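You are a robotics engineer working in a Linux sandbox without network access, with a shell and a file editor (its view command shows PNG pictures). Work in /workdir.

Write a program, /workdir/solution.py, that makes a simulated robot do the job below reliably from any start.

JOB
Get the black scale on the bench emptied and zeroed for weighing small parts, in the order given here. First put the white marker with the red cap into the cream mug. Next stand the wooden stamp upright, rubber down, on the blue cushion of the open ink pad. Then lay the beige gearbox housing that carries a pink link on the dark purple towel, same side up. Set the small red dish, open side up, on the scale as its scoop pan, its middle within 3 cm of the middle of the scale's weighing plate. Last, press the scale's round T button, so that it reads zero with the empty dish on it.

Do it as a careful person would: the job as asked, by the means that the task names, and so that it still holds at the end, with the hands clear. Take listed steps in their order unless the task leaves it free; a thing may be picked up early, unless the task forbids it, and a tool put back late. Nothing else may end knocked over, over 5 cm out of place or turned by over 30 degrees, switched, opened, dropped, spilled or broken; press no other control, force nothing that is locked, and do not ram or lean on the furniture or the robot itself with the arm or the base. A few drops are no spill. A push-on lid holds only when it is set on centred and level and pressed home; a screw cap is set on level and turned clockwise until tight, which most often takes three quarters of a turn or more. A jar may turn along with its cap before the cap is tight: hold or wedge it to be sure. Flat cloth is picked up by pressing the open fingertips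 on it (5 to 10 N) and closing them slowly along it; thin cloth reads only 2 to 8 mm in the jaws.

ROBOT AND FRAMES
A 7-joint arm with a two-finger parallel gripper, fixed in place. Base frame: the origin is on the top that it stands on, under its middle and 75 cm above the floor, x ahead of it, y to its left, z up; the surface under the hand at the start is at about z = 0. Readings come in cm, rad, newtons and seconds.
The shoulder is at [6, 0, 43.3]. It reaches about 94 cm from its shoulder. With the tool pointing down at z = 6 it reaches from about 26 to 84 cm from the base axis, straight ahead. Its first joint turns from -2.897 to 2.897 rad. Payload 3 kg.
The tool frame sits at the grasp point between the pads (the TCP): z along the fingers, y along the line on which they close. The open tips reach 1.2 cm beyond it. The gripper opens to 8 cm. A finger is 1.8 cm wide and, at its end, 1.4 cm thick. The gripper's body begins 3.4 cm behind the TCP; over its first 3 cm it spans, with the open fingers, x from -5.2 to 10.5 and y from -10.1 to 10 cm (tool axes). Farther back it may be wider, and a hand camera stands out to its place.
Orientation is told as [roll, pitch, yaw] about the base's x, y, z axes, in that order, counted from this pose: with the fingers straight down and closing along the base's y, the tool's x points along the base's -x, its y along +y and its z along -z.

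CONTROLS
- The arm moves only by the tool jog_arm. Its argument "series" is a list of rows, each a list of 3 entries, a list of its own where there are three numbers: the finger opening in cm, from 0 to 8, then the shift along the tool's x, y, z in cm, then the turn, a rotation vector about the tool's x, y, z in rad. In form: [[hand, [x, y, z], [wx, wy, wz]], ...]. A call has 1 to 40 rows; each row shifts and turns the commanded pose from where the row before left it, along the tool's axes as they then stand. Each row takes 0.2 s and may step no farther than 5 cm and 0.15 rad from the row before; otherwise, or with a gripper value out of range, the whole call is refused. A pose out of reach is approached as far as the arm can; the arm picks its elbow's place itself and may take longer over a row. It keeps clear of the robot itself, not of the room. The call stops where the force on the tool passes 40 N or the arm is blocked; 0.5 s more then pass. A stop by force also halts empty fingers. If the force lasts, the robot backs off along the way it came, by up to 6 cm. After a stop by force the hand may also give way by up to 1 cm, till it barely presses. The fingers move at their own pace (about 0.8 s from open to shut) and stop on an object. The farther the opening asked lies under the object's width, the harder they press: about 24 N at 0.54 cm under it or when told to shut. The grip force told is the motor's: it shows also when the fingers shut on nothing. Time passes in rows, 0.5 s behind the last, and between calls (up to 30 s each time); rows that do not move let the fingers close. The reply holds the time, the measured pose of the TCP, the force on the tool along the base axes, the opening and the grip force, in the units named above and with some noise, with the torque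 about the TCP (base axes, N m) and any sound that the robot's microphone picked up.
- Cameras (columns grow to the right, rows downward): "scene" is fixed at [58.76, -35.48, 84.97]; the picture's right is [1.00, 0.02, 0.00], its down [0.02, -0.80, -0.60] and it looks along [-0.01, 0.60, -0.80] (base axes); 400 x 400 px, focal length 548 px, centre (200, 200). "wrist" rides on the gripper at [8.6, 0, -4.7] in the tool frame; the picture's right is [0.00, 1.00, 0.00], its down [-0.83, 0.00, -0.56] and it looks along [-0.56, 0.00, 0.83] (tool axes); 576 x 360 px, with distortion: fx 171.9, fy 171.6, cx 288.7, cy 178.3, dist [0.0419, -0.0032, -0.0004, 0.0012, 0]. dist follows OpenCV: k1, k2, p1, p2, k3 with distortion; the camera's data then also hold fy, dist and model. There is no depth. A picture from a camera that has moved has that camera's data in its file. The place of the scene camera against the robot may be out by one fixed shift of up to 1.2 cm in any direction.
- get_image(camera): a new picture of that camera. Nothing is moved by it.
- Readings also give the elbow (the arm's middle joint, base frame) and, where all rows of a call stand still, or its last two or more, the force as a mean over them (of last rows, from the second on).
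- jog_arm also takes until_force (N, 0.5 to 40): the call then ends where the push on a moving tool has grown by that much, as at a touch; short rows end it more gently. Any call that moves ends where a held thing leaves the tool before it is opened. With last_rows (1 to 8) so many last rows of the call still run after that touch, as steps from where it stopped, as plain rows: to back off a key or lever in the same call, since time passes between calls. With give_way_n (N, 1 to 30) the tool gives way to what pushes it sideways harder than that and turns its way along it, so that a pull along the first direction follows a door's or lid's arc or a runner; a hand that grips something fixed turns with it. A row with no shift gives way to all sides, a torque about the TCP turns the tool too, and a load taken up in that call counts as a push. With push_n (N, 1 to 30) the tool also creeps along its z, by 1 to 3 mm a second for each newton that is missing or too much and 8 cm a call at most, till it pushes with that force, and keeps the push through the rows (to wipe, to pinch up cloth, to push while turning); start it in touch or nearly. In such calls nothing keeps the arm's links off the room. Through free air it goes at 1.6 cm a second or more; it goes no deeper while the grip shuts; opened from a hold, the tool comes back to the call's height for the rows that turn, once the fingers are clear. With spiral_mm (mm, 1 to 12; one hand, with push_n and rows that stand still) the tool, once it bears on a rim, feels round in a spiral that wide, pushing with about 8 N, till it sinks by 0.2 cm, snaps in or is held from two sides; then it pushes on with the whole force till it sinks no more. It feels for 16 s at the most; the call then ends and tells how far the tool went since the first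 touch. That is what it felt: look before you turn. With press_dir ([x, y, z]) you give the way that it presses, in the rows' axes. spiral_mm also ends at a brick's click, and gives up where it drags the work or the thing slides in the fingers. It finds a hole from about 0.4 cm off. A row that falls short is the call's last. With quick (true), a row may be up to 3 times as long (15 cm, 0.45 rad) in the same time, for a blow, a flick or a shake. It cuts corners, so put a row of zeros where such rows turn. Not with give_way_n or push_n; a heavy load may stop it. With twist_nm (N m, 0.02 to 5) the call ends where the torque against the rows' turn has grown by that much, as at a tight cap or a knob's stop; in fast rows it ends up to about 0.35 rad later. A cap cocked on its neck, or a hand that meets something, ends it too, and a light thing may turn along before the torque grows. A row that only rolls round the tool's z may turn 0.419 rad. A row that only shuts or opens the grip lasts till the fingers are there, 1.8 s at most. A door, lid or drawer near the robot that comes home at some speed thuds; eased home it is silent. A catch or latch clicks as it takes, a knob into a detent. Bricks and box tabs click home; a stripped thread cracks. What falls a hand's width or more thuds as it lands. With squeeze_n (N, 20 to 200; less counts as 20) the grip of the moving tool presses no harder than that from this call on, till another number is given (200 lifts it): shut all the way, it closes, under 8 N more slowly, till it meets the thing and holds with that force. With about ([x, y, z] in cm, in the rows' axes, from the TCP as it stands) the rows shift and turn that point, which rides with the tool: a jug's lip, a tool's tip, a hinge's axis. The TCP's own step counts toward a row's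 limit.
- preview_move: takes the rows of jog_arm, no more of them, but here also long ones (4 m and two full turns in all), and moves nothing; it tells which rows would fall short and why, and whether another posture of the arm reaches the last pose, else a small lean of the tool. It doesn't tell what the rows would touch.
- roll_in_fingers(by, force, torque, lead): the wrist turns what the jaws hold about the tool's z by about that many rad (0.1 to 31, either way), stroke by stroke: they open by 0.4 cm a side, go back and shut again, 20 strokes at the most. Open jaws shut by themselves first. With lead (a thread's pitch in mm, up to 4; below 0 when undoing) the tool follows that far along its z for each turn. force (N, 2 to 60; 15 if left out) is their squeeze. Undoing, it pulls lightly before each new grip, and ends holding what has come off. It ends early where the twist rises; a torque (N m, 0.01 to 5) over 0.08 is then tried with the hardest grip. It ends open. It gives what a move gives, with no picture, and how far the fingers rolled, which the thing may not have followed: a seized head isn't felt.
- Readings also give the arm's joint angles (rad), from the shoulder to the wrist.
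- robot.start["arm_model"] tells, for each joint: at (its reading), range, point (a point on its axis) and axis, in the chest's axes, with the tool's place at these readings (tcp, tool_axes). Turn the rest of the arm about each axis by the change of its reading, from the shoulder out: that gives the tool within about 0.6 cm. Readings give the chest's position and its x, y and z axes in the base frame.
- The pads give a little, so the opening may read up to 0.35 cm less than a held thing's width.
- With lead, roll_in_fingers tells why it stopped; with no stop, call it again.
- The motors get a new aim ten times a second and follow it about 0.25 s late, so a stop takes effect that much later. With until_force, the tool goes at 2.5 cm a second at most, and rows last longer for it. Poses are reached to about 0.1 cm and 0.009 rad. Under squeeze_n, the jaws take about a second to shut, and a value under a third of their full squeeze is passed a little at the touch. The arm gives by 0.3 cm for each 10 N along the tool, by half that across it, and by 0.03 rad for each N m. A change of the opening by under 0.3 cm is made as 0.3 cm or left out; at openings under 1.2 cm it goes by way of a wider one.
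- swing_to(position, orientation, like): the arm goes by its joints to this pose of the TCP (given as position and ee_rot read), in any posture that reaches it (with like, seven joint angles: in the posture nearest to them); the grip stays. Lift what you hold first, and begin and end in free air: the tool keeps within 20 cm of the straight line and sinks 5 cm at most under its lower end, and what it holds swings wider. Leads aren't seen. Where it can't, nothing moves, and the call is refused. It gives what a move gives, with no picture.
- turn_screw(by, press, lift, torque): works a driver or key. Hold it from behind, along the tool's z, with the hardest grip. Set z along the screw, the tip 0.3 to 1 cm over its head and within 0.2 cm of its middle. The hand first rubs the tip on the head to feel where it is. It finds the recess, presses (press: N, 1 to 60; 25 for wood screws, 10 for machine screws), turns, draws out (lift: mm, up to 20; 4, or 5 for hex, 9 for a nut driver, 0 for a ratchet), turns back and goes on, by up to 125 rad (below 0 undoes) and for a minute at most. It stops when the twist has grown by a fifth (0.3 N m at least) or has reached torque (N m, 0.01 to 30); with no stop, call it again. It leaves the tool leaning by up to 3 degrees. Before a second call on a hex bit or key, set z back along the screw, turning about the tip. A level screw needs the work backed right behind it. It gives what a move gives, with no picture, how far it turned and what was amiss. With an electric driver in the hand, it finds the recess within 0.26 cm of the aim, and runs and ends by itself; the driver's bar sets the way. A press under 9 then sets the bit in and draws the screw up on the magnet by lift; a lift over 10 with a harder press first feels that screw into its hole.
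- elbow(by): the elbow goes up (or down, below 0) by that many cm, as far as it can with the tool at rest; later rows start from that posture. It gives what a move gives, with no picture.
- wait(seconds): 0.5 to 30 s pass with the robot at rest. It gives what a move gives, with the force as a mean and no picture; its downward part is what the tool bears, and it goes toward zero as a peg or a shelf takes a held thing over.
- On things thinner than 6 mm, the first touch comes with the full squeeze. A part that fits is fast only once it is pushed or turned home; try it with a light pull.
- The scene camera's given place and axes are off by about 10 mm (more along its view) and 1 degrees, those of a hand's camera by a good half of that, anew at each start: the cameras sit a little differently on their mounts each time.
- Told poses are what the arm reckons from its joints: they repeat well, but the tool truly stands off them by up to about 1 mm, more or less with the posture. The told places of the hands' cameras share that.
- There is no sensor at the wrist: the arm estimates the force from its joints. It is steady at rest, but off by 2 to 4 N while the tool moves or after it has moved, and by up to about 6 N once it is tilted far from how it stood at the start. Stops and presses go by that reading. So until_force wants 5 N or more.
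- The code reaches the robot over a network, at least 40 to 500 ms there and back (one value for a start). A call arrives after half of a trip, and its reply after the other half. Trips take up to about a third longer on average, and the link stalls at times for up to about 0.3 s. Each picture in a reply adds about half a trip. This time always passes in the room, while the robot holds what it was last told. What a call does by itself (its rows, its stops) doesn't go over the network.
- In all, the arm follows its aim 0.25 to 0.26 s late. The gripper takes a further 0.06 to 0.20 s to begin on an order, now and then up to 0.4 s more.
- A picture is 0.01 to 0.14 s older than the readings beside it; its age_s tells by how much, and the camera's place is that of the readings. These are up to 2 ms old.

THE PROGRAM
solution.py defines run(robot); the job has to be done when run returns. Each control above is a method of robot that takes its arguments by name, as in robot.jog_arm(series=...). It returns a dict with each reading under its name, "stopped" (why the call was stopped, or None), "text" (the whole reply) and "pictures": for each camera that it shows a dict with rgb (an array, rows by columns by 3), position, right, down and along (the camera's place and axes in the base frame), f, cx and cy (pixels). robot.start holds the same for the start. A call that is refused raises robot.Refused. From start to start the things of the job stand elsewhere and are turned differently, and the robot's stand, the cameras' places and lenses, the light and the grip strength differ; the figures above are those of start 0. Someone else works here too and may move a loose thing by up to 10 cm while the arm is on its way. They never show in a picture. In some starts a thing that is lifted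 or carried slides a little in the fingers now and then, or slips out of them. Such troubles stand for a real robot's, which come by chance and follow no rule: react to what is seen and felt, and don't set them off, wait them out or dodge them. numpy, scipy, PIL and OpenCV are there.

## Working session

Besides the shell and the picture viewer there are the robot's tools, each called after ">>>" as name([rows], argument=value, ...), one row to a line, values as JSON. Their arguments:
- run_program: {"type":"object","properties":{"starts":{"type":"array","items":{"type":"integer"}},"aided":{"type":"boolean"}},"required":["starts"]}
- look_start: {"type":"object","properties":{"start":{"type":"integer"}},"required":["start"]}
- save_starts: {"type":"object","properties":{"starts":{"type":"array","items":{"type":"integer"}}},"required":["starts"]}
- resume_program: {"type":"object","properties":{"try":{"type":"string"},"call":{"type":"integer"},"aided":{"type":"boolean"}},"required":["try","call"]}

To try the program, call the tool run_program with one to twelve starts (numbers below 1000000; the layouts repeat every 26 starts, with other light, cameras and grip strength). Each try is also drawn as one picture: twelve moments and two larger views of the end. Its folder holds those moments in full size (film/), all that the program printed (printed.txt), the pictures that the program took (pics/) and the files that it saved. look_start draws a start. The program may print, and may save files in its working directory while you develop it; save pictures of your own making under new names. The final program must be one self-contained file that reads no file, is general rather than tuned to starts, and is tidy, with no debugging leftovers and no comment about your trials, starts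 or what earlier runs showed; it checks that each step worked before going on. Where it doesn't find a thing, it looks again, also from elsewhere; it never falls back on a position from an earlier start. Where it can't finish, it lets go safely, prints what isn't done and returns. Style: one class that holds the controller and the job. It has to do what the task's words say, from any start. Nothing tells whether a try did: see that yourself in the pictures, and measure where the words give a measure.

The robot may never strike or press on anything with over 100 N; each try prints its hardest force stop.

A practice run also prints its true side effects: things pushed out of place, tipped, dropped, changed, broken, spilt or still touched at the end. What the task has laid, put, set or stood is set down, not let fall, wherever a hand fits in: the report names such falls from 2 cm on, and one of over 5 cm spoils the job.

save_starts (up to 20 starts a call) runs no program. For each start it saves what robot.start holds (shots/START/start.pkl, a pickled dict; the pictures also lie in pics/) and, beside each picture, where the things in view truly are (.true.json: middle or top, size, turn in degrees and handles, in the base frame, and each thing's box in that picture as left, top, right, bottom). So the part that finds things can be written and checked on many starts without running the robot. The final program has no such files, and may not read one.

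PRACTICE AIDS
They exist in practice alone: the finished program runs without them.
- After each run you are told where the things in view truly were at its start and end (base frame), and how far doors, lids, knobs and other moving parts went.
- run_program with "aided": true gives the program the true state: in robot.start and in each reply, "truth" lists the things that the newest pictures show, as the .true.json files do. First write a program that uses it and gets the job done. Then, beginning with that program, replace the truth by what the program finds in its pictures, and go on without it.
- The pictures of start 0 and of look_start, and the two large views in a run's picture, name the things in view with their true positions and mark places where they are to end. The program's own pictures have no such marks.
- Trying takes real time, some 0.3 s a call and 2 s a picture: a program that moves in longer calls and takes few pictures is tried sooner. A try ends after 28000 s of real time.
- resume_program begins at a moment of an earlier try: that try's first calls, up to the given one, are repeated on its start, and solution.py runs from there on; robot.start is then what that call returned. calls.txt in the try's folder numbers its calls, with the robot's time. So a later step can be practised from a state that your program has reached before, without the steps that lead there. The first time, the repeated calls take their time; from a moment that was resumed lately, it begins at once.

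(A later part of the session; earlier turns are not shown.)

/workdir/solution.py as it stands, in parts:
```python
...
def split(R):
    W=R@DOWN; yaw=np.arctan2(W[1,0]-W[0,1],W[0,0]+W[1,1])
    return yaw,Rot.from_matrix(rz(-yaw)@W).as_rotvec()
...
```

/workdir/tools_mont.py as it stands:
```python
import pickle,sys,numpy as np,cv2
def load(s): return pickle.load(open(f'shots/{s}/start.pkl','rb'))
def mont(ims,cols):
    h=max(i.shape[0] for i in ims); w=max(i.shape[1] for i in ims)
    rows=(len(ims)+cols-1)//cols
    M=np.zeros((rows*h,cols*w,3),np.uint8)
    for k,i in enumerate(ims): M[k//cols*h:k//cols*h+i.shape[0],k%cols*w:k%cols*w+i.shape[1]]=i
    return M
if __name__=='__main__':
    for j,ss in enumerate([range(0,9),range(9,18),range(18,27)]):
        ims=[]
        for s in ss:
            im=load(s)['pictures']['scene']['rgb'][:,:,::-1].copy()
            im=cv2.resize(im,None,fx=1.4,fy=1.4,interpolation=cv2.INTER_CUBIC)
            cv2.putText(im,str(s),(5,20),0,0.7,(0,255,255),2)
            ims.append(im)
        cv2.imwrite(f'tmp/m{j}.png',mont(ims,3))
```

View /workdir/tmp/a.png

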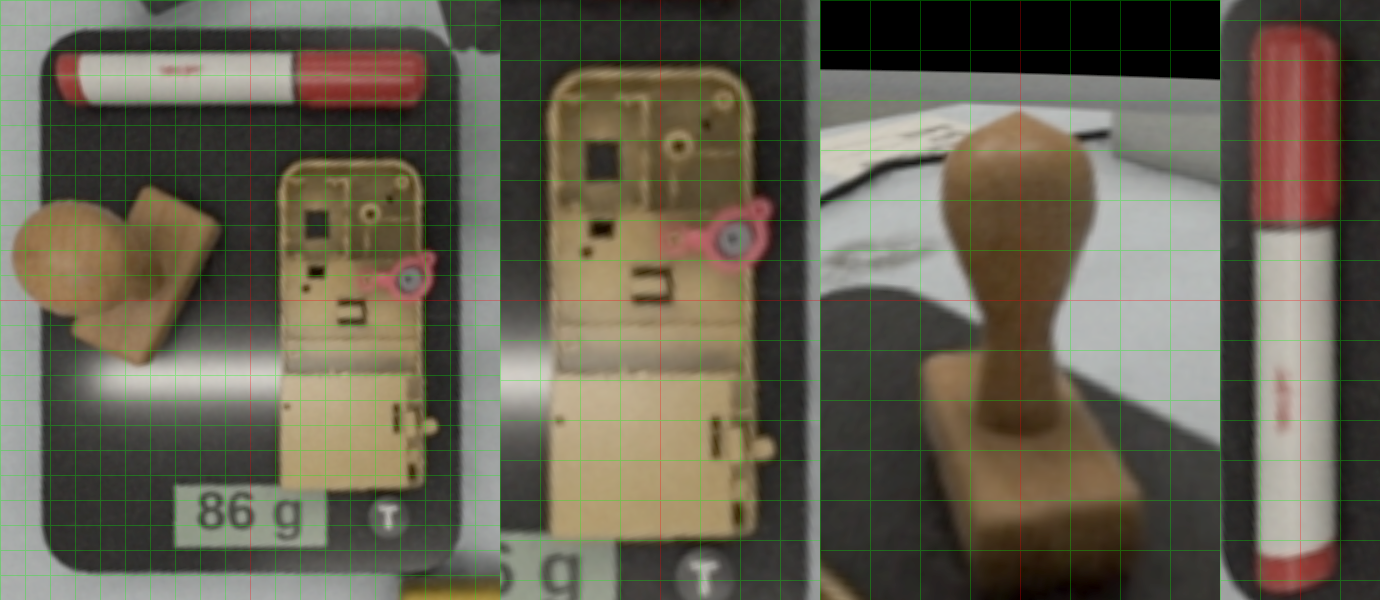

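```bash
cd /workdir
mkdir -p src; cat > src/p1_head.py <<'E'
"""Empty the bench scale, set the red dish on it and zero it.

Lengths are in cm, angles in rad, and poses are 4 x 4 matrices in the base frame.
Each thing is found by fitting the outline of its shape to its colour in the pictures.
"""
from itertools import combinations, product
from types import SimpleNamespace

import cv2
import numpy as np
from scipy.optimize import least_squares, minimize
from scipy.spatial.transform import Rotation


def pose(position=(0, 0, 0), rotation=(0, 0, 0)):
    """A pose from a position and a rotation vector or matrix."""
    result = np.eye(4)
    rotation = np.asarray(rotation, float)
    result[:3, :3] = cv2.Rodrigues(rotation)[0] if rotation.ndim == 1 else rotation
    result[:3, 3] = position
    return result


def yawed(angle):
    return pose(rotation=(0, 0, angle))


def pitched(angle):
    return pose(rotation=(0, angle, 0))


def apply(frame, points):
    """Points (rows) moved by one pose or by a stack of poses."""
    points = np.asarray(points, float)
    if frame.ndim == 2:
        return points @ frame[:3, :3].T + frame[:3, 3]
    return points @ frame[:, :3, :3].transpose(0, 2, 1) + frame[:, None, :3, 3]


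def rotation_vector(frame):
    return Rotation.from_matrix(frame[..., :3, :3]).as_rotvec()


def gap(first, second):
    """The distance and the angle between two poses."""
    step = np.linalg.inv(first) @ second
    return np.linalg.norm(step[:3, 3]), np.linalg.norm(rotation_vector(step))


def ramp(value, zero, one):
    return np.clip((value - zero) / (one - zero), 0, 1)


def solid(sections, at=(0, 0), coloured=True):
    """A convex part: a stack of circles (z, radius) or rounded rectangles (z, half x, half y, radius)."""
    sections = np.array([s if len(s) == 4 else (s[0], s[1], s[1], s[1]) for s in sections], float)
    angles = (np.arange(20) + 0.5) * np.pi / 10
    ring = np.c_[np.cos(angles), np.sin(angles)]
    points = np.vstack([np.c_[at + np.sign(ring) * (hx - r, hy - r) + r * ring, np.full(20, z)]
                        for z, hx, hy, r in sections])
    low, high = sections[:, 0].min(), sections[:, 0].max()
    hx, hy, radius = sections[:, 1:].max(0)
    return SimpleNamespace(points=points, coloured=coloured, radius=radius,
                           middle=np.array([*at, (low + high) / 2]), half=np.array([hx, hy, (high - low) / 2]))


def block(x, y, z, coloured=True):
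    """A box part from its ranges along the three axes."""
    return solid([(level, np.ptp(x) / 2, np.ptp(y) / 2, 0.05) for level in z], (np.mean(x), np.mean(y)), coloured)


def skin(part, spacing):
    """Points spread over the sides and the ends of a part."""
    rings = part.points.reshape(-1, 20, 3)
    middle = np.array([*part.middle[:2], 0])
    cores = [ring * (0, 0, 1) + middle for ring in (rings[0], rings[-1])]
    rings = [cores[0], *rings, cores[1]]
    points = []
    for low, high in zip(rings, rings[1:]):
        for share in np.linspace(0, 1, int(np.linalg.norm(high - low, axis=1).max() / spacing) + 2):
            ring = low + share * (high - low)
            for a, b in zip(ring, np.roll(ring, 1, axis=0)):
                points.append(np.linspace(a, b, int(np.linalg.norm(b - a) / spacing) + 1, endpoint=False))
    points = np.vstack(points)
    points = points[np.argsort(-np.abs(points - part.middle).sum(1))]
    return points[np.unique(np.floor((points - part.middle) / (0.8 * spacing)), axis=0, return_index=True)[1]]


# The tool with its fingers straight down and closing along the base's y.
DOWN = pose(rotation=np.diag([-1.0, 1.0, -1.0]))
SHOULDER = np.array([6.0, 0.0])
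CAMERA_IN_TOOL = np.array([8.58, 0.0, -4.73])
HAND = [solid([(-3.4, 2.0, 10.1, 0.8), (-5.5, 2.4, 10.4, 0.8), (-10.3, 3.0, 10.2, 1.0)]),
        block((-5.3, -2.6), (-1.6, 1.6), (-8.6, -4.6)),
        block((7.5, 11.2), (-1.7, 1.7), (-8.8, -4.6)),
        block((2.6, 7.6), (-0.7, 0.7), (-10.4, -7.2)),
        solid([(-10.3, 4.6), (-25.0, 5.2)]),
        block((-4.2, 4.2), (-9.5, -3.0), (-15.8, -11.3))]
STAND = block((-22.0, 16.5), (-15.0, 22.5), (0.0, 10.3))

SCALE_TOP, CUSHION_TOP, MUG_FLOOR, MUG_RIM, KNOB_HEIGHT, MARKER_HALF = 1.8, 1.4, 0.8, 9.5, 6.15, 6.75
# Places on the scale, whose x points to the end with the display.
PLATE, DISPLAY, BUTTON = (-1.8, 0.0, SCALE_TOP), (8.6, 0.0, SCALE_TOP), (8.6, 5.5, 2.1)

# For each thing: its colour, its parts, the turn after which it looks the same, and its ways of resting on a level top.
SHAPES = {
    "scale": SimpleNamespace(
        colour="black", period=np.pi, rests=[pose()],
        parts=[solid([(0.5, 10.8, 8.3, 2.0), (1.3, 11.0, 8.5, 2.0), (SCALE_TOP, 11.0, 8.5, 2.0)])]),
    "marker": SimpleNamespace(
        colour="red", period=2 * np.pi, rests=[pose((0, 0, 0.93), (0, np.pi / 2, 0))],
        parts=[solid([(1.75, 1.0), (6.4, 1.0), (MARKER_HALF, 0.75)]),
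               solid([(-MARKER_HALF, 0.75), (-5.95, 0.88)]),
               solid([(-5.95, 0.9), (1.75, 0.9)], coloured=False)]),
    "stamp": SimpleNamespace(
        colour="wood", period=np.pi, rests=[pose(), pose((0, 3.5, 1.6), (np.pi / 2, 0, 0))],
        parts=[solid([(0.35, 3.1, 1.6, 0.3), (2.0, 3.1, 1.6, 0.3)]),
               solid([(2.0, 0.8), (3.6, 0.7)]),
               solid([(3.6, 0.7), (5.6, 1.45), (6.2, 1.53), (6.8, 1.4), (7.4, 0.85), (7.8, 0.1)]),
               block((-2.9, 2.9), (-1.4, 1.4), (0.0, 0.35), coloured=False)]),
    "housing": SimpleNamespace(
        colour="beige", period=np.pi, rests=[pose()],
        parts=[solid([(0.0, 5.95, 2.58, 0.6), (2.15, 5.95, 2.58, 0.6)])]),
    "dish": SimpleNamespace(
        colour="red", period=np.pi, rests=[pose()],
        parts=[solid([(0.0, 4.7, 3.2, 0.7), (2.5, 5.0, 3.5, 0.9)])]),
    "mug": SimpleNamespace(
        colour="cream", period=2 * np.pi, rests=[pose()],
        parts=[solid([(0.0, 3.5), (0.8, 3.8), (MUG_RIM, 3.9)]),
               block((3.7, 6.6), (-0.6, 0.6), (7.0, 8.2)), block((3.7, 6.6), (-0.6, 0.6), (2.2, 3.4)),
               block((6.5, 7.6), (-0.6, 0.6), (3.2, 7.4))]),
    "pad": SimpleNamespace(
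        colour="blue", period=np.pi, rests=[pose()],
        parts=[solid([(CUSHION_TOP - 0.05, 4.8, 2.9, 0.2), (CUSHION_TOP, 4.8, 2.9, 0.2)]),
               block((-5.5, 5.5), (-3.6, 3.6), (0.0, 1.6), coloured=False)]),
}
GOOD_FIT = 0.5
ZOOM = 2

E
cat > src/p3_vision.py <<'E'
    # ------------------------------------------------------------------ pictures

    def picture(self, camera="wrist"):
        return self.make_view(camera, self.robot.get_image(camera=camera)["pictures"][camera])

    def make_view(self, camera, data):
        """A picture with its camera's pose, the robot's state, and its colours against the bench's grey."""
        axes = Rotation.from_matrix(np.array([data["right"], data["down"], data["along"]]).T).as_matrix()
        view = SimpleNamespace(camera=camera, rgb=np.asarray(data["rgb"]), told=pose(data["position"], axes),
                               focal=np.array([data["f"], data.get("fy", data["f"])]),
                               centre=np.array([data["cx"], data["cy"]]), dist=np.array(data.get("dist", np.zeros(5))),
                               tool=self.tool, opening=self.state["gripper_width"], joints=self.joints, maps={})
        self.aim(view)
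        image = cv2.resize(view.rgb.astype(np.float32), None, fx=ZOOM, fy=ZOOM, interpolation=cv2.INTER_LINEAR)
        image = cv2.GaussianBlur(image, (0, 0), 0.5 * ZOOM)
        points = self.grid(SHOULDER, 95, 1.0, 0.0)
        near = np.linalg.norm(points - view.pose[:3, 3], axis=-1) < 2.2 * view.pose[2, 3]
        usable = near & self.in_reach(points) & (points[..., 0] > 0) & (self.sample(view, view.free, points) > 0.9)
        greys = self.sample(view, image, points)[usable]
        if len(greys) > 300:
            light = greys.min(1)
            low, high = np.percentile(light, [65, 93])
            self.bench_grey[camera] = np.median(greys[(light >= low) & (light <= high)], axis=0)
        view.image = image / self.bench_grey[camera]
        return view

    def aim(self, view):
        """Give a view its corrected camera pose and mask the pixels that the robot hides."""
        before, after = self.camera_fix[view.camera]
        view.pose = before @ view.told @ after
        free = np.ones(np.array(view.rgb.shape[:2]) * ZOOM, np.uint8)
        parts = [apply(view.tool, part.points) for part in self.fingers(view.opening)]
        if view.camera == "wrist":
            parts.append(apply(view.tool, block((1.0, 2.2), (-10, 10), (-4.5, -3.4)).points))
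            border = 4 if self.calibrated else 20
        else:
            parts += [apply(view.tool, part.points) for part in HAND]
            joints = [(*SHOULDER, 10.0), *self.forward(view.joints[None])[2][0, 1:]]
            ball = solid([(-7.0, 3.5), (-3.5, 7.0), (3.5, 7.0), (7.0, 3.5)]).points
            parts += [np.vstack([ball + a, ball + b]) for a, b in zip(joints, joints[1:])]
            border = 2
        for points in parts:
            if ((points - view.pose[:3, 3]) @ view.pose[:3, 2]).min() > 0.5:
                cv2.fillConvexPoly(free, cv2.convexHull(self.project(view, points).astype(np.int32)), 0)
        view.free = cv2.erode(free, np.ones((2 * border * ZOOM + 1,) * 2, np.uint8)).astype(np.float32)
        view.maps = {}

    @staticmethod
    def project(view, points):
        """The pixels, in the enlarged picture, at which points show."""
        local = (points - view.pose[:3, 3]) @ view.pose[:3, :3]
        flat = local[..., :2] / np.maximum(local[..., 2:], 1e-3)
        square = (flat ** 2).sum(-1, keepdims=True)
        k1, k2, p1, p2 = view.dist[:4]
        inner = np.minimum(square, 5.0)
        bent = flat * (1 + k1 * inner + k2 * inner ** 2)
        bent += (2 * flat * (flat @ (p2, p1))[..., None] + square * (p2, p1)) * (square < 5.0)
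        return (np.clip(bent, -9, 9) * view.focal + view.centre + 0.5) * ZOOM - 0.5

    def sample(self, view, image, points):
        """An enlarged picture's values at a grid of points; zero outside the picture."""
        pixels = self.project(view, points).astype(np.float32)
        return cv2.remap(image, pixels[..., 0], pixels[..., 1], cv2.INTER_LINEAR)

    @staticmethod
    def grid(middle, half, step, height):
        """A level grid of points, laid out like a map: columns along x, rows against y."""
        half_x, half_y = np.broadcast_to(half, 2)
        x, y = np.meshgrid(np.arange(-half_x, half_x, step), np.arange(half_y, -half_y, -step))
        return np.stack([x + middle[0], y + middle[1], np.full_like(x, height)], -1)

    @staticmethod
    def in_reach(points):
        on_stand = (np.abs(points[..., :2] - STAND.middle[:2]) < STAND.half[:2]).all(-1)
        return (np.linalg.norm(points[..., :2] - SHOULDER, axis=-1) < 98) & ~on_stand & (points[..., 0] > -15)

    @staticmethod
    def evidence(view, colour):
        """For each pixel: up to 1 where it has the colour, down to -1 where not, 0 where the robot hides it."""
        if colour in view.maps:
            return view.maps[colour]
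        red, green, blue = cv2.split(view.image)
        value = np.maximum(np.maximum(red, green), blue)
        chroma = value - np.minimum(np.minimum(red, green), blue)
        hue = np.degrees(np.arctan2(1.732 * (green - blue), 2 * red - green - blue))
        saturation = chroma / (value + 0.02)
        tinted = ramp(saturation, 0.2, 0.35) * ramp(chroma, 0.08, 0.16)

        def band(quantity, low, high, edge):
            return ramp(quantity, low - edge, low + edge) * ramp(quantity, high + edge, high - edge)

        member = {
            "black": lambda: ramp(value, 0.62, 0.42) * (1 - tinted),
            "red": lambda: band(hue, -6, 14, 3) * ramp(saturation, 0.4, 0.52) * ramp(chroma, 0.1, 0.3),
            "pink": lambda: band(hue, -22, 8, 5) * ramp(saturation, 0.2, 0.35) * ramp(value, 0.6, 0.8),
            "purple": lambda: band(hue, -28, 10, 4) * band(saturation, 0.22, 0.5, 0.04) * ramp(value, 0.85, 0.75),
            "wood": lambda: band(hue, 19, 32.5, 2) * ramp(saturation, 0.22, 0.4) * ramp(chroma, 0.07, 0.2),
            "beige": lambda: band(hue, 31.5, 42, 2) * ramp(saturation, 0.16, 0.3) * ramp(chroma, 0.06, 0.18),
            "cream": lambda: band(hue, 35, 52, 3) * band(saturation, 0.165, 0.5, 0.035) * ramp(chroma, 0.03, 0.07),
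            "blue": lambda: band(hue, -155, -122, 5) * ramp(saturation, 0.2, 0.4) * ramp(chroma, 0.12, 0.3),
        }[colour]()
        against = 1 - (1.0 if colour == "black" else 0.6) * tinted
        view.maps[colour] = ((member - (1 - member) * against) * view.free).astype(np.float32)
        return view.maps[colour]

    # ------------------------------------------------------------------ calibration

    def calibrate_wrist(self, views, middle):
        """Correct the hand camera's mount so that rays to the same features meet; tells if enough of them do."""
        step, half, height = 0.12, 26, 2.0
        points = self.grid(middle, half, step, height)
        sift = cv2.SIFT_create(1200, contrastThreshold=0.02)
        features = []
        for view in views:
            grey = np.clip(self.sample(view, view.image.mean(2), points) * 180, 0, 255).astype(np.uint8)
            near = np.linalg.norm(points - view.pose[:3, 3], axis=-1) < 2 * (view.pose[2, 3] - height)
            mask = (near & (self.sample(view, view.free, points) > 0.99)).astype(np.uint8)
            keys, marks = sift.detectAndCompute(grey, cv2.erode(mask, np.ones((9, 9), np.uint8)))
            if len(keys) > 10:
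                places = points[0, 0] + (np.array([(*key.pt, 0) for key in keys]) - 0.25) * (step, -step, 0)
                rays = (places - view.pose[:3, 3]) @ view.pose[:3, :3]
                features.append(SimpleNamespace(
                    told=view.told, places=places, rays=rays / np.linalg.norm(rays, axis=1, keepdims=True),
                    marks=marks / np.linalg.norm(marks, axis=1, keepdims=True),
                    angles=np.radians([key.angle for key in keys])))
        pairs = []
        for a, b in combinations(features, 2):
            unlike = np.sqrt(np.maximum(0, 2 - 2 * a.marks @ b.marks.T))
            unlike[np.linalg.norm(a.places[:, None] - b.places, axis=2) > 4.5] = 2
            unlike[np.cos(a.angles[:, None] - b.angles) < 0.9] = 2
            best, ranked = unlike.argmin(1), np.sort(unlike, 1)
            sure = (ranked[:, 0] < np.minimum(0.5, 0.75 * ranked[:, 1])) & (unlike.argmin(0)[best] == range(len(best)))
            pairs.append((a.told, a.rays[sure], b.told, b.rays[best[sure]]))

        def misses(change):
            mount, result = pose(change[:3], change[3:]), [change * (0.05, 0.05, 0.05, 3, 3, 3)]
            for told_a, rays_a, told_b, rays_b in pairs:
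                a, b = told_a @ mount, told_b @ mount
                normal = np.cross(rays_a @ a[:3, :3].T, rays_b @ b[:3, :3].T)
                result.append(normal @ (b - a)[:3, 3] / np.linalg.norm(normal, axis=1))
            return np.concatenate(result)

        change = np.zeros(6)
        for tolerance in (0.5, 0.15, 0.05):
            change = least_squares(misses, change, loss="cauchy", f_scale=tolerance, x_scale=[1] * 3 + [0.02] * 3).x
        offset = np.mean([view.told[:3, 3] - apply(view.tool, CAMERA_IN_TOOL) for view in views], axis=0)
        self.camera_fix["wrist"] = (pose(-offset), pose(change[:3], change[3:]))
        self.calibrated = (np.abs(misses(change)[6:]) < 0.1).sum() >= 50
        for view in views:
            self.aim(view)
        return self.calibrated

    def calibrate_scene(self, view):
        """Correct the scene camera's pose so that the things that the hand camera has placed fit its picture."""
        known = {name: place for name, place in self.things.items() if name in SHAPES}
        pivot = pose(self.things["scale"][:3, 3])

        def fix(change):
            return pivot @ pose(change[:3], change[3:] / 40) @ np.linalg.inv(pivot)

        def misfit(change):
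            view.pose = fix(change) @ view.told
            return (change ** 2).sum() * 10 - sum(self.overlap(name, place, [view]) * (0.3 if name == "scale" else 1)
                                                  for name, place in known.items())

        change = np.zeros(6)
        for size in (1.5, 0.7, 0.3):
            change = self.descend(misfit, change, size)
        self.camera_fix["scene"] = (fix(change), pose())
        self.aim(view)

    # ------------------------------------------------------------------ fitting shapes

    @staticmethod
    def descend(cost, start, size):
        simplex = np.vstack([start, start + size * np.eye(len(start))])
        options = {"initial_simplex": simplex, "xatol": size / 15, "fatol": np.inf, "maxfev": 50 * len(start)}
        return minimize(cost, start, method="Nelder-Mead", options=options).x

    def silhouette(self, view, name, place, border=0, whole=False):
        """The window of the picture in which a thing's coloured parts show, and their mask in it."""
        parts = [part for part in SHAPES[name].parts if part.coloured or whole]
        pixels = self.project(view, apply(place, np.vstack([part.points for part in parts])))
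        size = view.free.shape[::-1]
        low = np.clip(pixels.min(0).astype(int) - border - 1, 0, size)
        high = np.clip(pixels.max(0).astype(int) + border + 2, 0, size)
        mask = np.zeros((high - low)[::-1], np.uint8)
        if mask.size:
            pixels = np.rint((pixels - low) * 16).astype(np.int32)
            for corners in np.split(pixels, np.cumsum([len(part.points) for part in parts])[:-1]):
                cv2.fillConvexPoly(mask, cv2.convexHull(corners), 1, shift=4)
        return np.s_[low[1]:high[1], low[0]:high[0]], mask

    def overlap(self, name, place, views):
        total = 0.0
        for view in views:
            window, mask = self.silhouette(view, name, place)
            if mask.size:
                total += cv2.mean(self.evidence(view, SHAPES[name].colour)[window], mask)[0] * cv2.countNonZero(mask)
        return total

    def quality(self, name, place, views):
        """How much of the outline the colour fills, less how much it spills over; None if too little is in view."""
        results = []
        for view in views:
            scale = ZOOM * view.focal[0] / np.linalg.norm(place[:3, 3] - view.pose[:3, 3])
            inner, outer = int(0.15 * scale) + 2, int(0.9 * scale) + 4
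            window, mask = self.silhouette(view, name, place, outer)
            if not mask.any():
                continue
            distance = cv2.distanceTransform(1 - mask, cv2.DIST_L2, 3)
            free = view.free[window] > 0
            inside, around = free & (mask > 0), free & (distance > inner) & (distance <= outer)
            pixels = self.project(view, apply(place, SHAPES[name].parts[0].points))
            framed = ((pixels > 0) & (pixels < view.free.shape[::-1])).all(1).mean()
            if framed * inside.sum() > 0.4 * mask.sum() and around.any():
                seen = self.evidence(view, SHAPES[name].colour)[window]
                results.append((seen[inside] >= -0.05 * (name == "scale")).mean() - (seen[around] > 0.3).mean())
        return float(np.mean(results)) if results else None

    def fit(self, name, place, views, freedoms=(0, 1, 5), frame=None, sizes=(0.8, 0.25)):
        """Move a thing along some freedoms of a frame (shifts 0 to 2, turns 3 to 5) till it fits the pictures best."""
        if frame is None:
            frame = pose(apply(place, SHAPES[name].parts[0].middle))
        inner = np.linalg.inv(frame) @ place

        def moved(amounts):
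            change = np.zeros(6)
            change[list(freedoms)] = amounts
            return frame @ pose(change[:3], change[3:] / 5) @ inner

        amounts = np.zeros(len(freedoms))
        for size in sizes:
            amounts = self.descend(lambda trial: -self.overlap(name, moved(trial), views), amounts, size)
        return moved(amounts)

    def support(self, name, point):
        """The height of the known top under a point."""
        for other, half, height in (("scale", (11.0, 8.5), SCALE_TOP), ("pad", (5.5, 3.6), CUSHION_TOP),
                                    ("towel", (11.0, 11.0), 0.5)):
            if other in self.things and name in ("marker", "stamp", "housing", "dish"):
                if (np.abs(apply(np.linalg.inv(self.things[other]), point)[:2]) < half).all():
                    return height
        return 0.0

    def seeds(self, name, views, middle, radius, count):
        """The spots within a radius of the middle that stand out most in a thing's colour."""
        shape, step = SHAPES[name], 0.4
        height = apply(shape.rests[0], shape.parts[0].middle)[2] + self.support(name, (*middle[:2], 0))
        points = self.grid(middle, radius + 8, step, height)
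        colour = sum(self.sample(view, np.maximum(self.evidence(view, shape.colour), 0), points) for view in views)
        colour /= np.maximum(1, sum(self.sample(view, view.free, points) for view in views))
        width = 0.7 * np.sqrt(np.prod(np.sort(shape.parts[0].half)[1:])) / step
        contrast = cv2.GaussianBlur(colour, (0, 0), width) - cv2.GaussianBlur(colour, (0, 0), 2 * width)
        peaks = (contrast == cv2.dilate(contrast, np.ones((7, 7)))) & (contrast > 0.04) & self.in_reach(points)
        peaks &= np.linalg.norm(points[..., :2] - middle[:2], axis=-1) < radius
        return points[peaks][np.argsort(-contrast[peaks])[:count]]

    def search(self, name, views, middle=SHOULDER, radius=98, count=6):
        """The poses, best first and each with its quality, in which a resting thing fits the pictures."""
        shape, found = SHAPES[name], []
        for spot, rest in product(self.seeds(name, views, middle, radius, count), shape.rests):
            trials = []
            for angle in np.arange(0, 2 * np.pi, np.pi / 8):
                place = yawed(angle) @ rest
                place[:2, 3] += (spot - apply(place, shape.parts[0].middle))[:2]
                place[2, 3] += self.support(name, place[:3, 3])
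                trials.append(place)
            place = self.fit(name, max(trials, key=lambda trial: self.overlap(name, trial, views)), views, sizes=(1.2,))
            if shape.period > np.pi:
                pivot = pose(apply(place, shape.parts[0].middle))
                trials = [pivot @ yawed(a) @ np.linalg.inv(pivot) @ place for a in np.arange(0, 2 * np.pi, np.pi / 24)]
                place = max(trials, key=lambda trial: self.overlap(name, trial, views))
            place[2, 3] = rest[2, 3] + self.support(name, place[:3, 3])
            place = self.fit(name, place, views, sizes=(0.6, 0.2))
            found.append((self.quality(name, place, views) or 0.0, place))
        return sorted(found, key=lambda item: -item[0])

E
cat > src/p2_robot.py <<'E'

class ScaleJob:
    """The controller and the job."""

    def __init__(self, robot):
        self.robot = robot
        self.state = robot.start
        self.arm = {key: np.array(value, float) for key, value in robot.start["arm_model"].items()}
        self.chest = pose(robot.start["chest position"], np.array(robot.start["chest axes"]).T)
        self.opening = 8.0
        self.things = {}
        self.held = None
        self.in_hand = None
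        self.calibrated = False
        self.camera_fix = {"wrist": (pose(), pose()), "scene": (pose(), pose())}
        self.bench_grey = {"wrist": np.full(3, 170, np.float32), "scene": np.full(3, 170, np.float32)}
        self.hand_points = np.vstack([skin(part, 1.3) for part in HAND])

    # ------------------------------------------------------------------ the arm

    @property
    def tool(self):
        return pose(self.state["position"], Rotation.from_euler("xyz", self.state["ee_rot"]).as_matrix()) @ DOWN

    @property
    def joints(self):
        return np.array(self.state["joint angles"], float)

    @staticmethod
    def fingers(opening):
        """The tips and the shanks of both fingers."""
        parts = []
        for side in (-1, 1):
            inner = side * opening / 2
            parts += [block((-0.95, 0.95), (inner, inner + side * 1.45), (-1.0, 1.2)),
                      block((-1.05, 1.05), (inner + side * 0.5, inner + side * 2.1), (-1.9, -1.0)),
                      block((-1.05, 1.05), (inner, inner + side * 2.7), (-3.6, -1.9))]
        return parts

    def forward(self, joints):
        """For rows of joint angles: the tool's poses, the joints' axes and a point on each axis."""
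        frame = np.tile(self.chest, (len(joints), 1, 1))
        axes, points = [], []
        for axis, point, angles in zip(self.arm["axis"], self.arm["point"], (joints - self.arm["at"]).T):
            axis = axis / np.linalg.norm(axis)
            axes.append(frame[:, :3, :3] @ axis)
            points.append(frame[:, :3, :3] @ point + frame[:, :3, 3])
            step = np.tile(np.eye(4), (len(joints), 1, 1))
            step[:, :3, :3] = Rotation.from_rotvec(np.outer(angles, axis)).as_matrix()
            step[:, :3, 3] = point - step[:, :3, :3] @ point
            frame = frame @ step
        return frame @ pose(self.arm["tcp"], self.arm["tool_axes"].T), np.stack(axes, 1), np.stack(points, 1)

E
cat > off.py <<'E'
"offline helpers"
import pickle,glob,time,sys,numpy as np,cv2,types
src=''.join(open(f).read() for f in sorted(glob.glob('src/p*.py')))
S=types.ModuleType('S');exec(compile(src,'S','exec'),S.__dict__)
from tools_mont import mont
np.set_printoptions(precision=2,suppress=True,linewidth=220)
NAMES={'marker':'marker pen','stamp':'rubber stamp','housing':'housing with a loose link','dish':'reject dish','mug':'mug','pad':'ink pad','scale':'parts scale pan'}
def true_pose(T,n):
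    t=T[NAMES[n]];c=np.array(t.get('centre',t.get('top')),float);Y=S.yawed(np.radians(t['yaw']));P=S.pose
    if n=='marker': return P(c)@Y@S.pitched(np.pi/2)
    if n=='housing': return P(c)@Y@P((-0.22,0,-1.1))@S.yawed(np.pi/2)
    if n=='scale': return P(c)@Y@P((0,-1.8,-1.8))@S.yawed(-np.pi/2)
    return P(c-[0,0,{'stamp':3.9,'dish':1.3,'mug':4.8,'pad':1.4}[n]])@Y
def err(n,p,t):
    ax=2 if n=='marker' else 0
    a=np.arctan2(p[1,ax],p[0,ax])-np.arctan2(t[1,ax],t[0,ax]);per=S.SHAPES[n].period
    return np.r_[(p-t)[:3,3],np.degrees((a+per/2)%per-per/2)]
def tdict(ts):
    T={}
    for t in ts: T.setdefault(t['name']+('2' if t['name']=='ink pad' and 'centre' in t else ''),t)
    return T
def load(path):
    o=pickle.load(open(path,'rb'));J=S.ScaleJob(types.SimpleNamespace(start=o['start']))
    T=tdict(o['start'].get('truth',[])+[t for l in o['log'] for t in l['truth'] or []])
    def view(k):
        l=o['log'][k] if isinstance(k,int) else [l for l in o['log'] if l['tag']==k][0]
        J.state=l['read'];return J.make_view(l['cam'],l['pic'])
    return o,J,T,view
def draw(J,v,things,scale=1):
    im=cv2.resize(v.rgb[:,:,::-1],None,fx=2,fy=2,interpolation=cv2.INTER_CUBIC);im=(im*(0.6+0.4*v.free[...,None])).astype(np.uint8)
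    for n,p in things:
        if n not in S.SHAPES: continue
        w,m=J.silhouette(v,n,p)
        if m.size: cv2.drawContours(im,cv2.findContours(m,0,1,offset=(w[1].start,w[0].start))[0],-1,(0,255,0),1)
    return cv2.resize(im,None,fx=scale,fy=scale,interpolation=cv2.INTER_AREA)
E
cat > t_vis.py <<'E'
from off import *
E={}
for f in sorted(glob.glob('runs/005_start*/out.pkl')):
    o,J,T,view=load(f);t0=time.time()
    V=[view(k) for k in('s0','s1','s2','s3')];c=T['parts scale pan']['top']
    ok=J.calibrate_wrist(V,c);line=f[9:16]+' off'+str(J.camera_fix['wrist'][0][:3,3])
    for n,vs in (('scale',V),('marker',V),('stamp',V),('housing',V),('pad',['pad']),('mug',['mug','mug2']),('dish',['dish'])):
        vs=[view(k) if isinstance(k,str) else k for k in vs];t=true_pose(T,n)
        r=J.search(n,vs,t[:3,3]+[2,-1,0],14,3)
        q,p=r[0];J.things[n]=p;e=err(n,p,t)
        p2=J.fit(n,p,vs,(0,1,2,5),sizes=(0.4,0.2)) if len(vs)>1 else p
        E.setdefault(n,[]).append(np.r_[e,q,max([x[0] for x in r[1:] if S.gap(x[1],p)[0]>2]+[0]),err(n,p2,t)[:3]])
    print(line,ok,'%.1fs'%(time.time()-t0))
for n,e in E.items():
    e=np.array(e);print(n,'x y z yaw q q2 | free z');print(e.T[[0,1,3,4,5,8]])
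E
python3 t_vis.py
```

```text
start1/ off[-0.07 -0.11 -0.06] True 3.2s
start12 off[ 0.09 -0.09 -0.06] True 4.0s
start15 off[ 0.11 -0.07 -0.09] True 3.8s
start16 off[ 0.07  0.17 -0.11] True 3.6s
start17 off[-0.17 -0.03 -0.08] True 3.8s
start2/ off[-0.13 -0.09 -0.09] True 3.4s
start21 off[ 0.13  0.   -0.1 ] True 3.4s
start25 off[ 0.07 -0.09 -0.08] True 3.5s
start3/ off[ 0.05  0.14 -0.08] True 3.3s
start4/ off[-0.    0.18 -0.09] True 3.3s
start6/ off[-0.06 -0.18 -0.15] True 3.5s
start8/ off[ 0.1  -0.13 -0.11] True 2.8s
scale x y z yaw q q2 | free z
[[ -0.1   -2.63  -0.1   -0.02  -0.09  -0.16  -0.15  -0.2   -0.17  -0.03  -0.15  -0.08]
 [ -0.2   -2.55  -0.15  -0.1   -0.27  -0.21   0.11  -0.17   0.14  -0.04  -0.07  -0.37]
 [  0.05 -89.78   1.06  -0.51 -67.08  -0.09  -0.66  -0.29  -0.25   0.35  -0.79 -67.4 ]
 [  0.78   0.62   0.76   0.77   0.53   0.79   0.77   0.75   0.76   0.79   0.77   0.54]
 [  0.     0.     0.     0.     0.     0.     0.     0.     0.     0.     0.     0.  ]
 [ -0.29  -5.72  -0.45  -0.45  -5.13  -0.56  -0.66  -0.82  -0.93  -0.24  -0.73  -4.68]]
marker x y z yaw q q2 | free z
[[  -0.02   -8.59   -8.67    0.02    0.11   -0.04   -0.04   -0.04   -0.08   -0.07   -0.01    0.03]
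 [  -0.11   -0.12    0.96   -0.11   -0.03   -0.01    0.1     0.06    0.17    0.14    0.34   -0.02]
 [  -0.58 -179.26  163.86   -0.84   -0.28   -0.82   -0.73   -0.5    -0.98    0.13   -0.36   -0.3 ]
 [   0.82    0.62    0.48    0.81    0.81    0.74    0.8     0.8     0.77    0.78    0.73    0.82]
 [   0.19    0.18    0.18    0.11    0.17    0.      0.16    0.15    0.      0.      0.17    0.17]
 [   0.14    0.04    0.33    0.09    0.15   -0.08   -0.09   -0.14   -0.24    0.04   -0.28   -0.01]]
stamp x y z yaw q q2 | free z
[[ 0.01 -0.17 -0.14  0.06 -0.03 -0.04 -0.14 -0.11 -0.2   0.07 -0.17 -0.01]
 [ 0.06  0.09  0.23 -0.15  0.11 -0.01 -0.01  0.01  0.01  0.06  0.02  0.01]
 [ 1.44  2.63 -1.51 -3.12  0.46 -2.32 -1.44 -2.11  3.03 -2.84  0.26 -1.88]
 [ 0.92  0.91  0.91  0.88  0.91  0.91  0.89  0.91  0.88  0.93  0.9   0.91]
 [ 0.49  0.44  0.46  0.48  0.55  0.48  0.45  0.46  0.44  0.47  0.44  0.48]
 [-0.01  0.01 -0.01 -0.07 -0.    0.01 -0.17 -0.19 -0.29  0.1  -0.25 -0.11]]
housing x y z yaw q q2 | free z
[[-0.02  0.04 -0.03  0.13  0.05  0.02  0.08  0.08  0.21 -0.06  0.05  0.04]
 [-0.07 -0.05  0.02 -0.02 -0.01 -0.02 -0.17 -0.06 -0.   -0.    0.03 -0.05]
 [ 0.32  0.75  0.38 -0.5   0.13  0.06 -0.74 -0.27 -0.21 -0.38 -0.14  0.14]
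 [ 0.86  0.86  0.79  0.85  0.86  0.85  0.85  0.84  0.81  0.84  0.85  0.83]
 [ 0.    0.    0.    0.    0.    0.    0.    0.    0.    0.    0.    0.  ]
 [-0.19 -0.03 -0.19 -0.29 -0.12 -0.41 -0.3  -0.25 -0.61 -0.17 -0.3  -0.29]]
pad x y z yaw q q2 | free z
[[-0.1  -0.04  0.04  0.08  0.04 -0.1  -0.01 -0.01  0.03  0.01 -0.02  0.02]
 [-0.13 -0.    0.07 -0.11  0.02 -0.   -0.04  0.02 -0.21 -0.   -0.07 -0.01]
 [-0.07  0.17  0.75 -0.6   0.02  0.18  0.56 -0.12 -0.26  0.65 -0.6   0.39]
 [ 1.    1.    1.    1.    1.    1.    1.    1.    1.    1.    1.    1.  ]
 [ 0.    0.    0.    0.    0.    0.    0.    0.    0.    0.    0.    0.  ]
 [ 0.    0.    0.    0.    0.    0.    0.    0.    0.    0.    0.    0.  ]]
mug x y z yaw q q2 | free z
[[-0.88 -1.82 -1.15  1.81  1.71  0.06 -1.75  1.27  1.51 -1.54 -1.79 -0.69]
 [ 1.77 -0.07 -1.28 -0.31 -0.7  -1.79 -0.21 -0.85 -0.41 -0.96 -0.23  1.63]
 [-0.55  1.2   1.36 -0.97 -0.46  0.13  0.06 -3.26 -0.94  1.52  0.14 -0.18]
 [ 0.9   0.87  0.84  0.93  0.88  0.83  0.88  0.87  0.85  0.89  0.84  0.89]
 [ 0.    0.    0.    0.    0.    0.    0.    0.    0.    0.    0.    0.  ]
 [ 0.01 -0.18 -0.2  -0.26 -0.1  -0.2  -0.48 -0.48 -0.6  -0.19 -0.47 -0.25]]
dish x y z yaw q q2 | free z
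[[-0.11 -0.02 -0.01 -0.01  0.   -0.34 -0.2  -0.11 -0.16  0.01 -0.09 -0.11]
 [ 0.02  0.01  0.12  0.04  0.02  0.02  0.18  0.11  0.22  0.    0.02  0.02]
 [ 1.04  1.23  0.66 -0.7   0.06 -0.22 -0.14 -1.32 -0.59  0.56  0.8  -0.12]
 [ 0.96  0.93  0.9   0.91  0.95  0.89  0.91  0.89  0.89  0.96  0.92  0.93]
 [ 0.    0.2   0.    0.    0.    0.    0.    0.    0.    0.    0.    0.  ]
 [ 0.    0.    0.    0.    0.    0.    0.    0.    0.    0.    0.    0.  ]]
```

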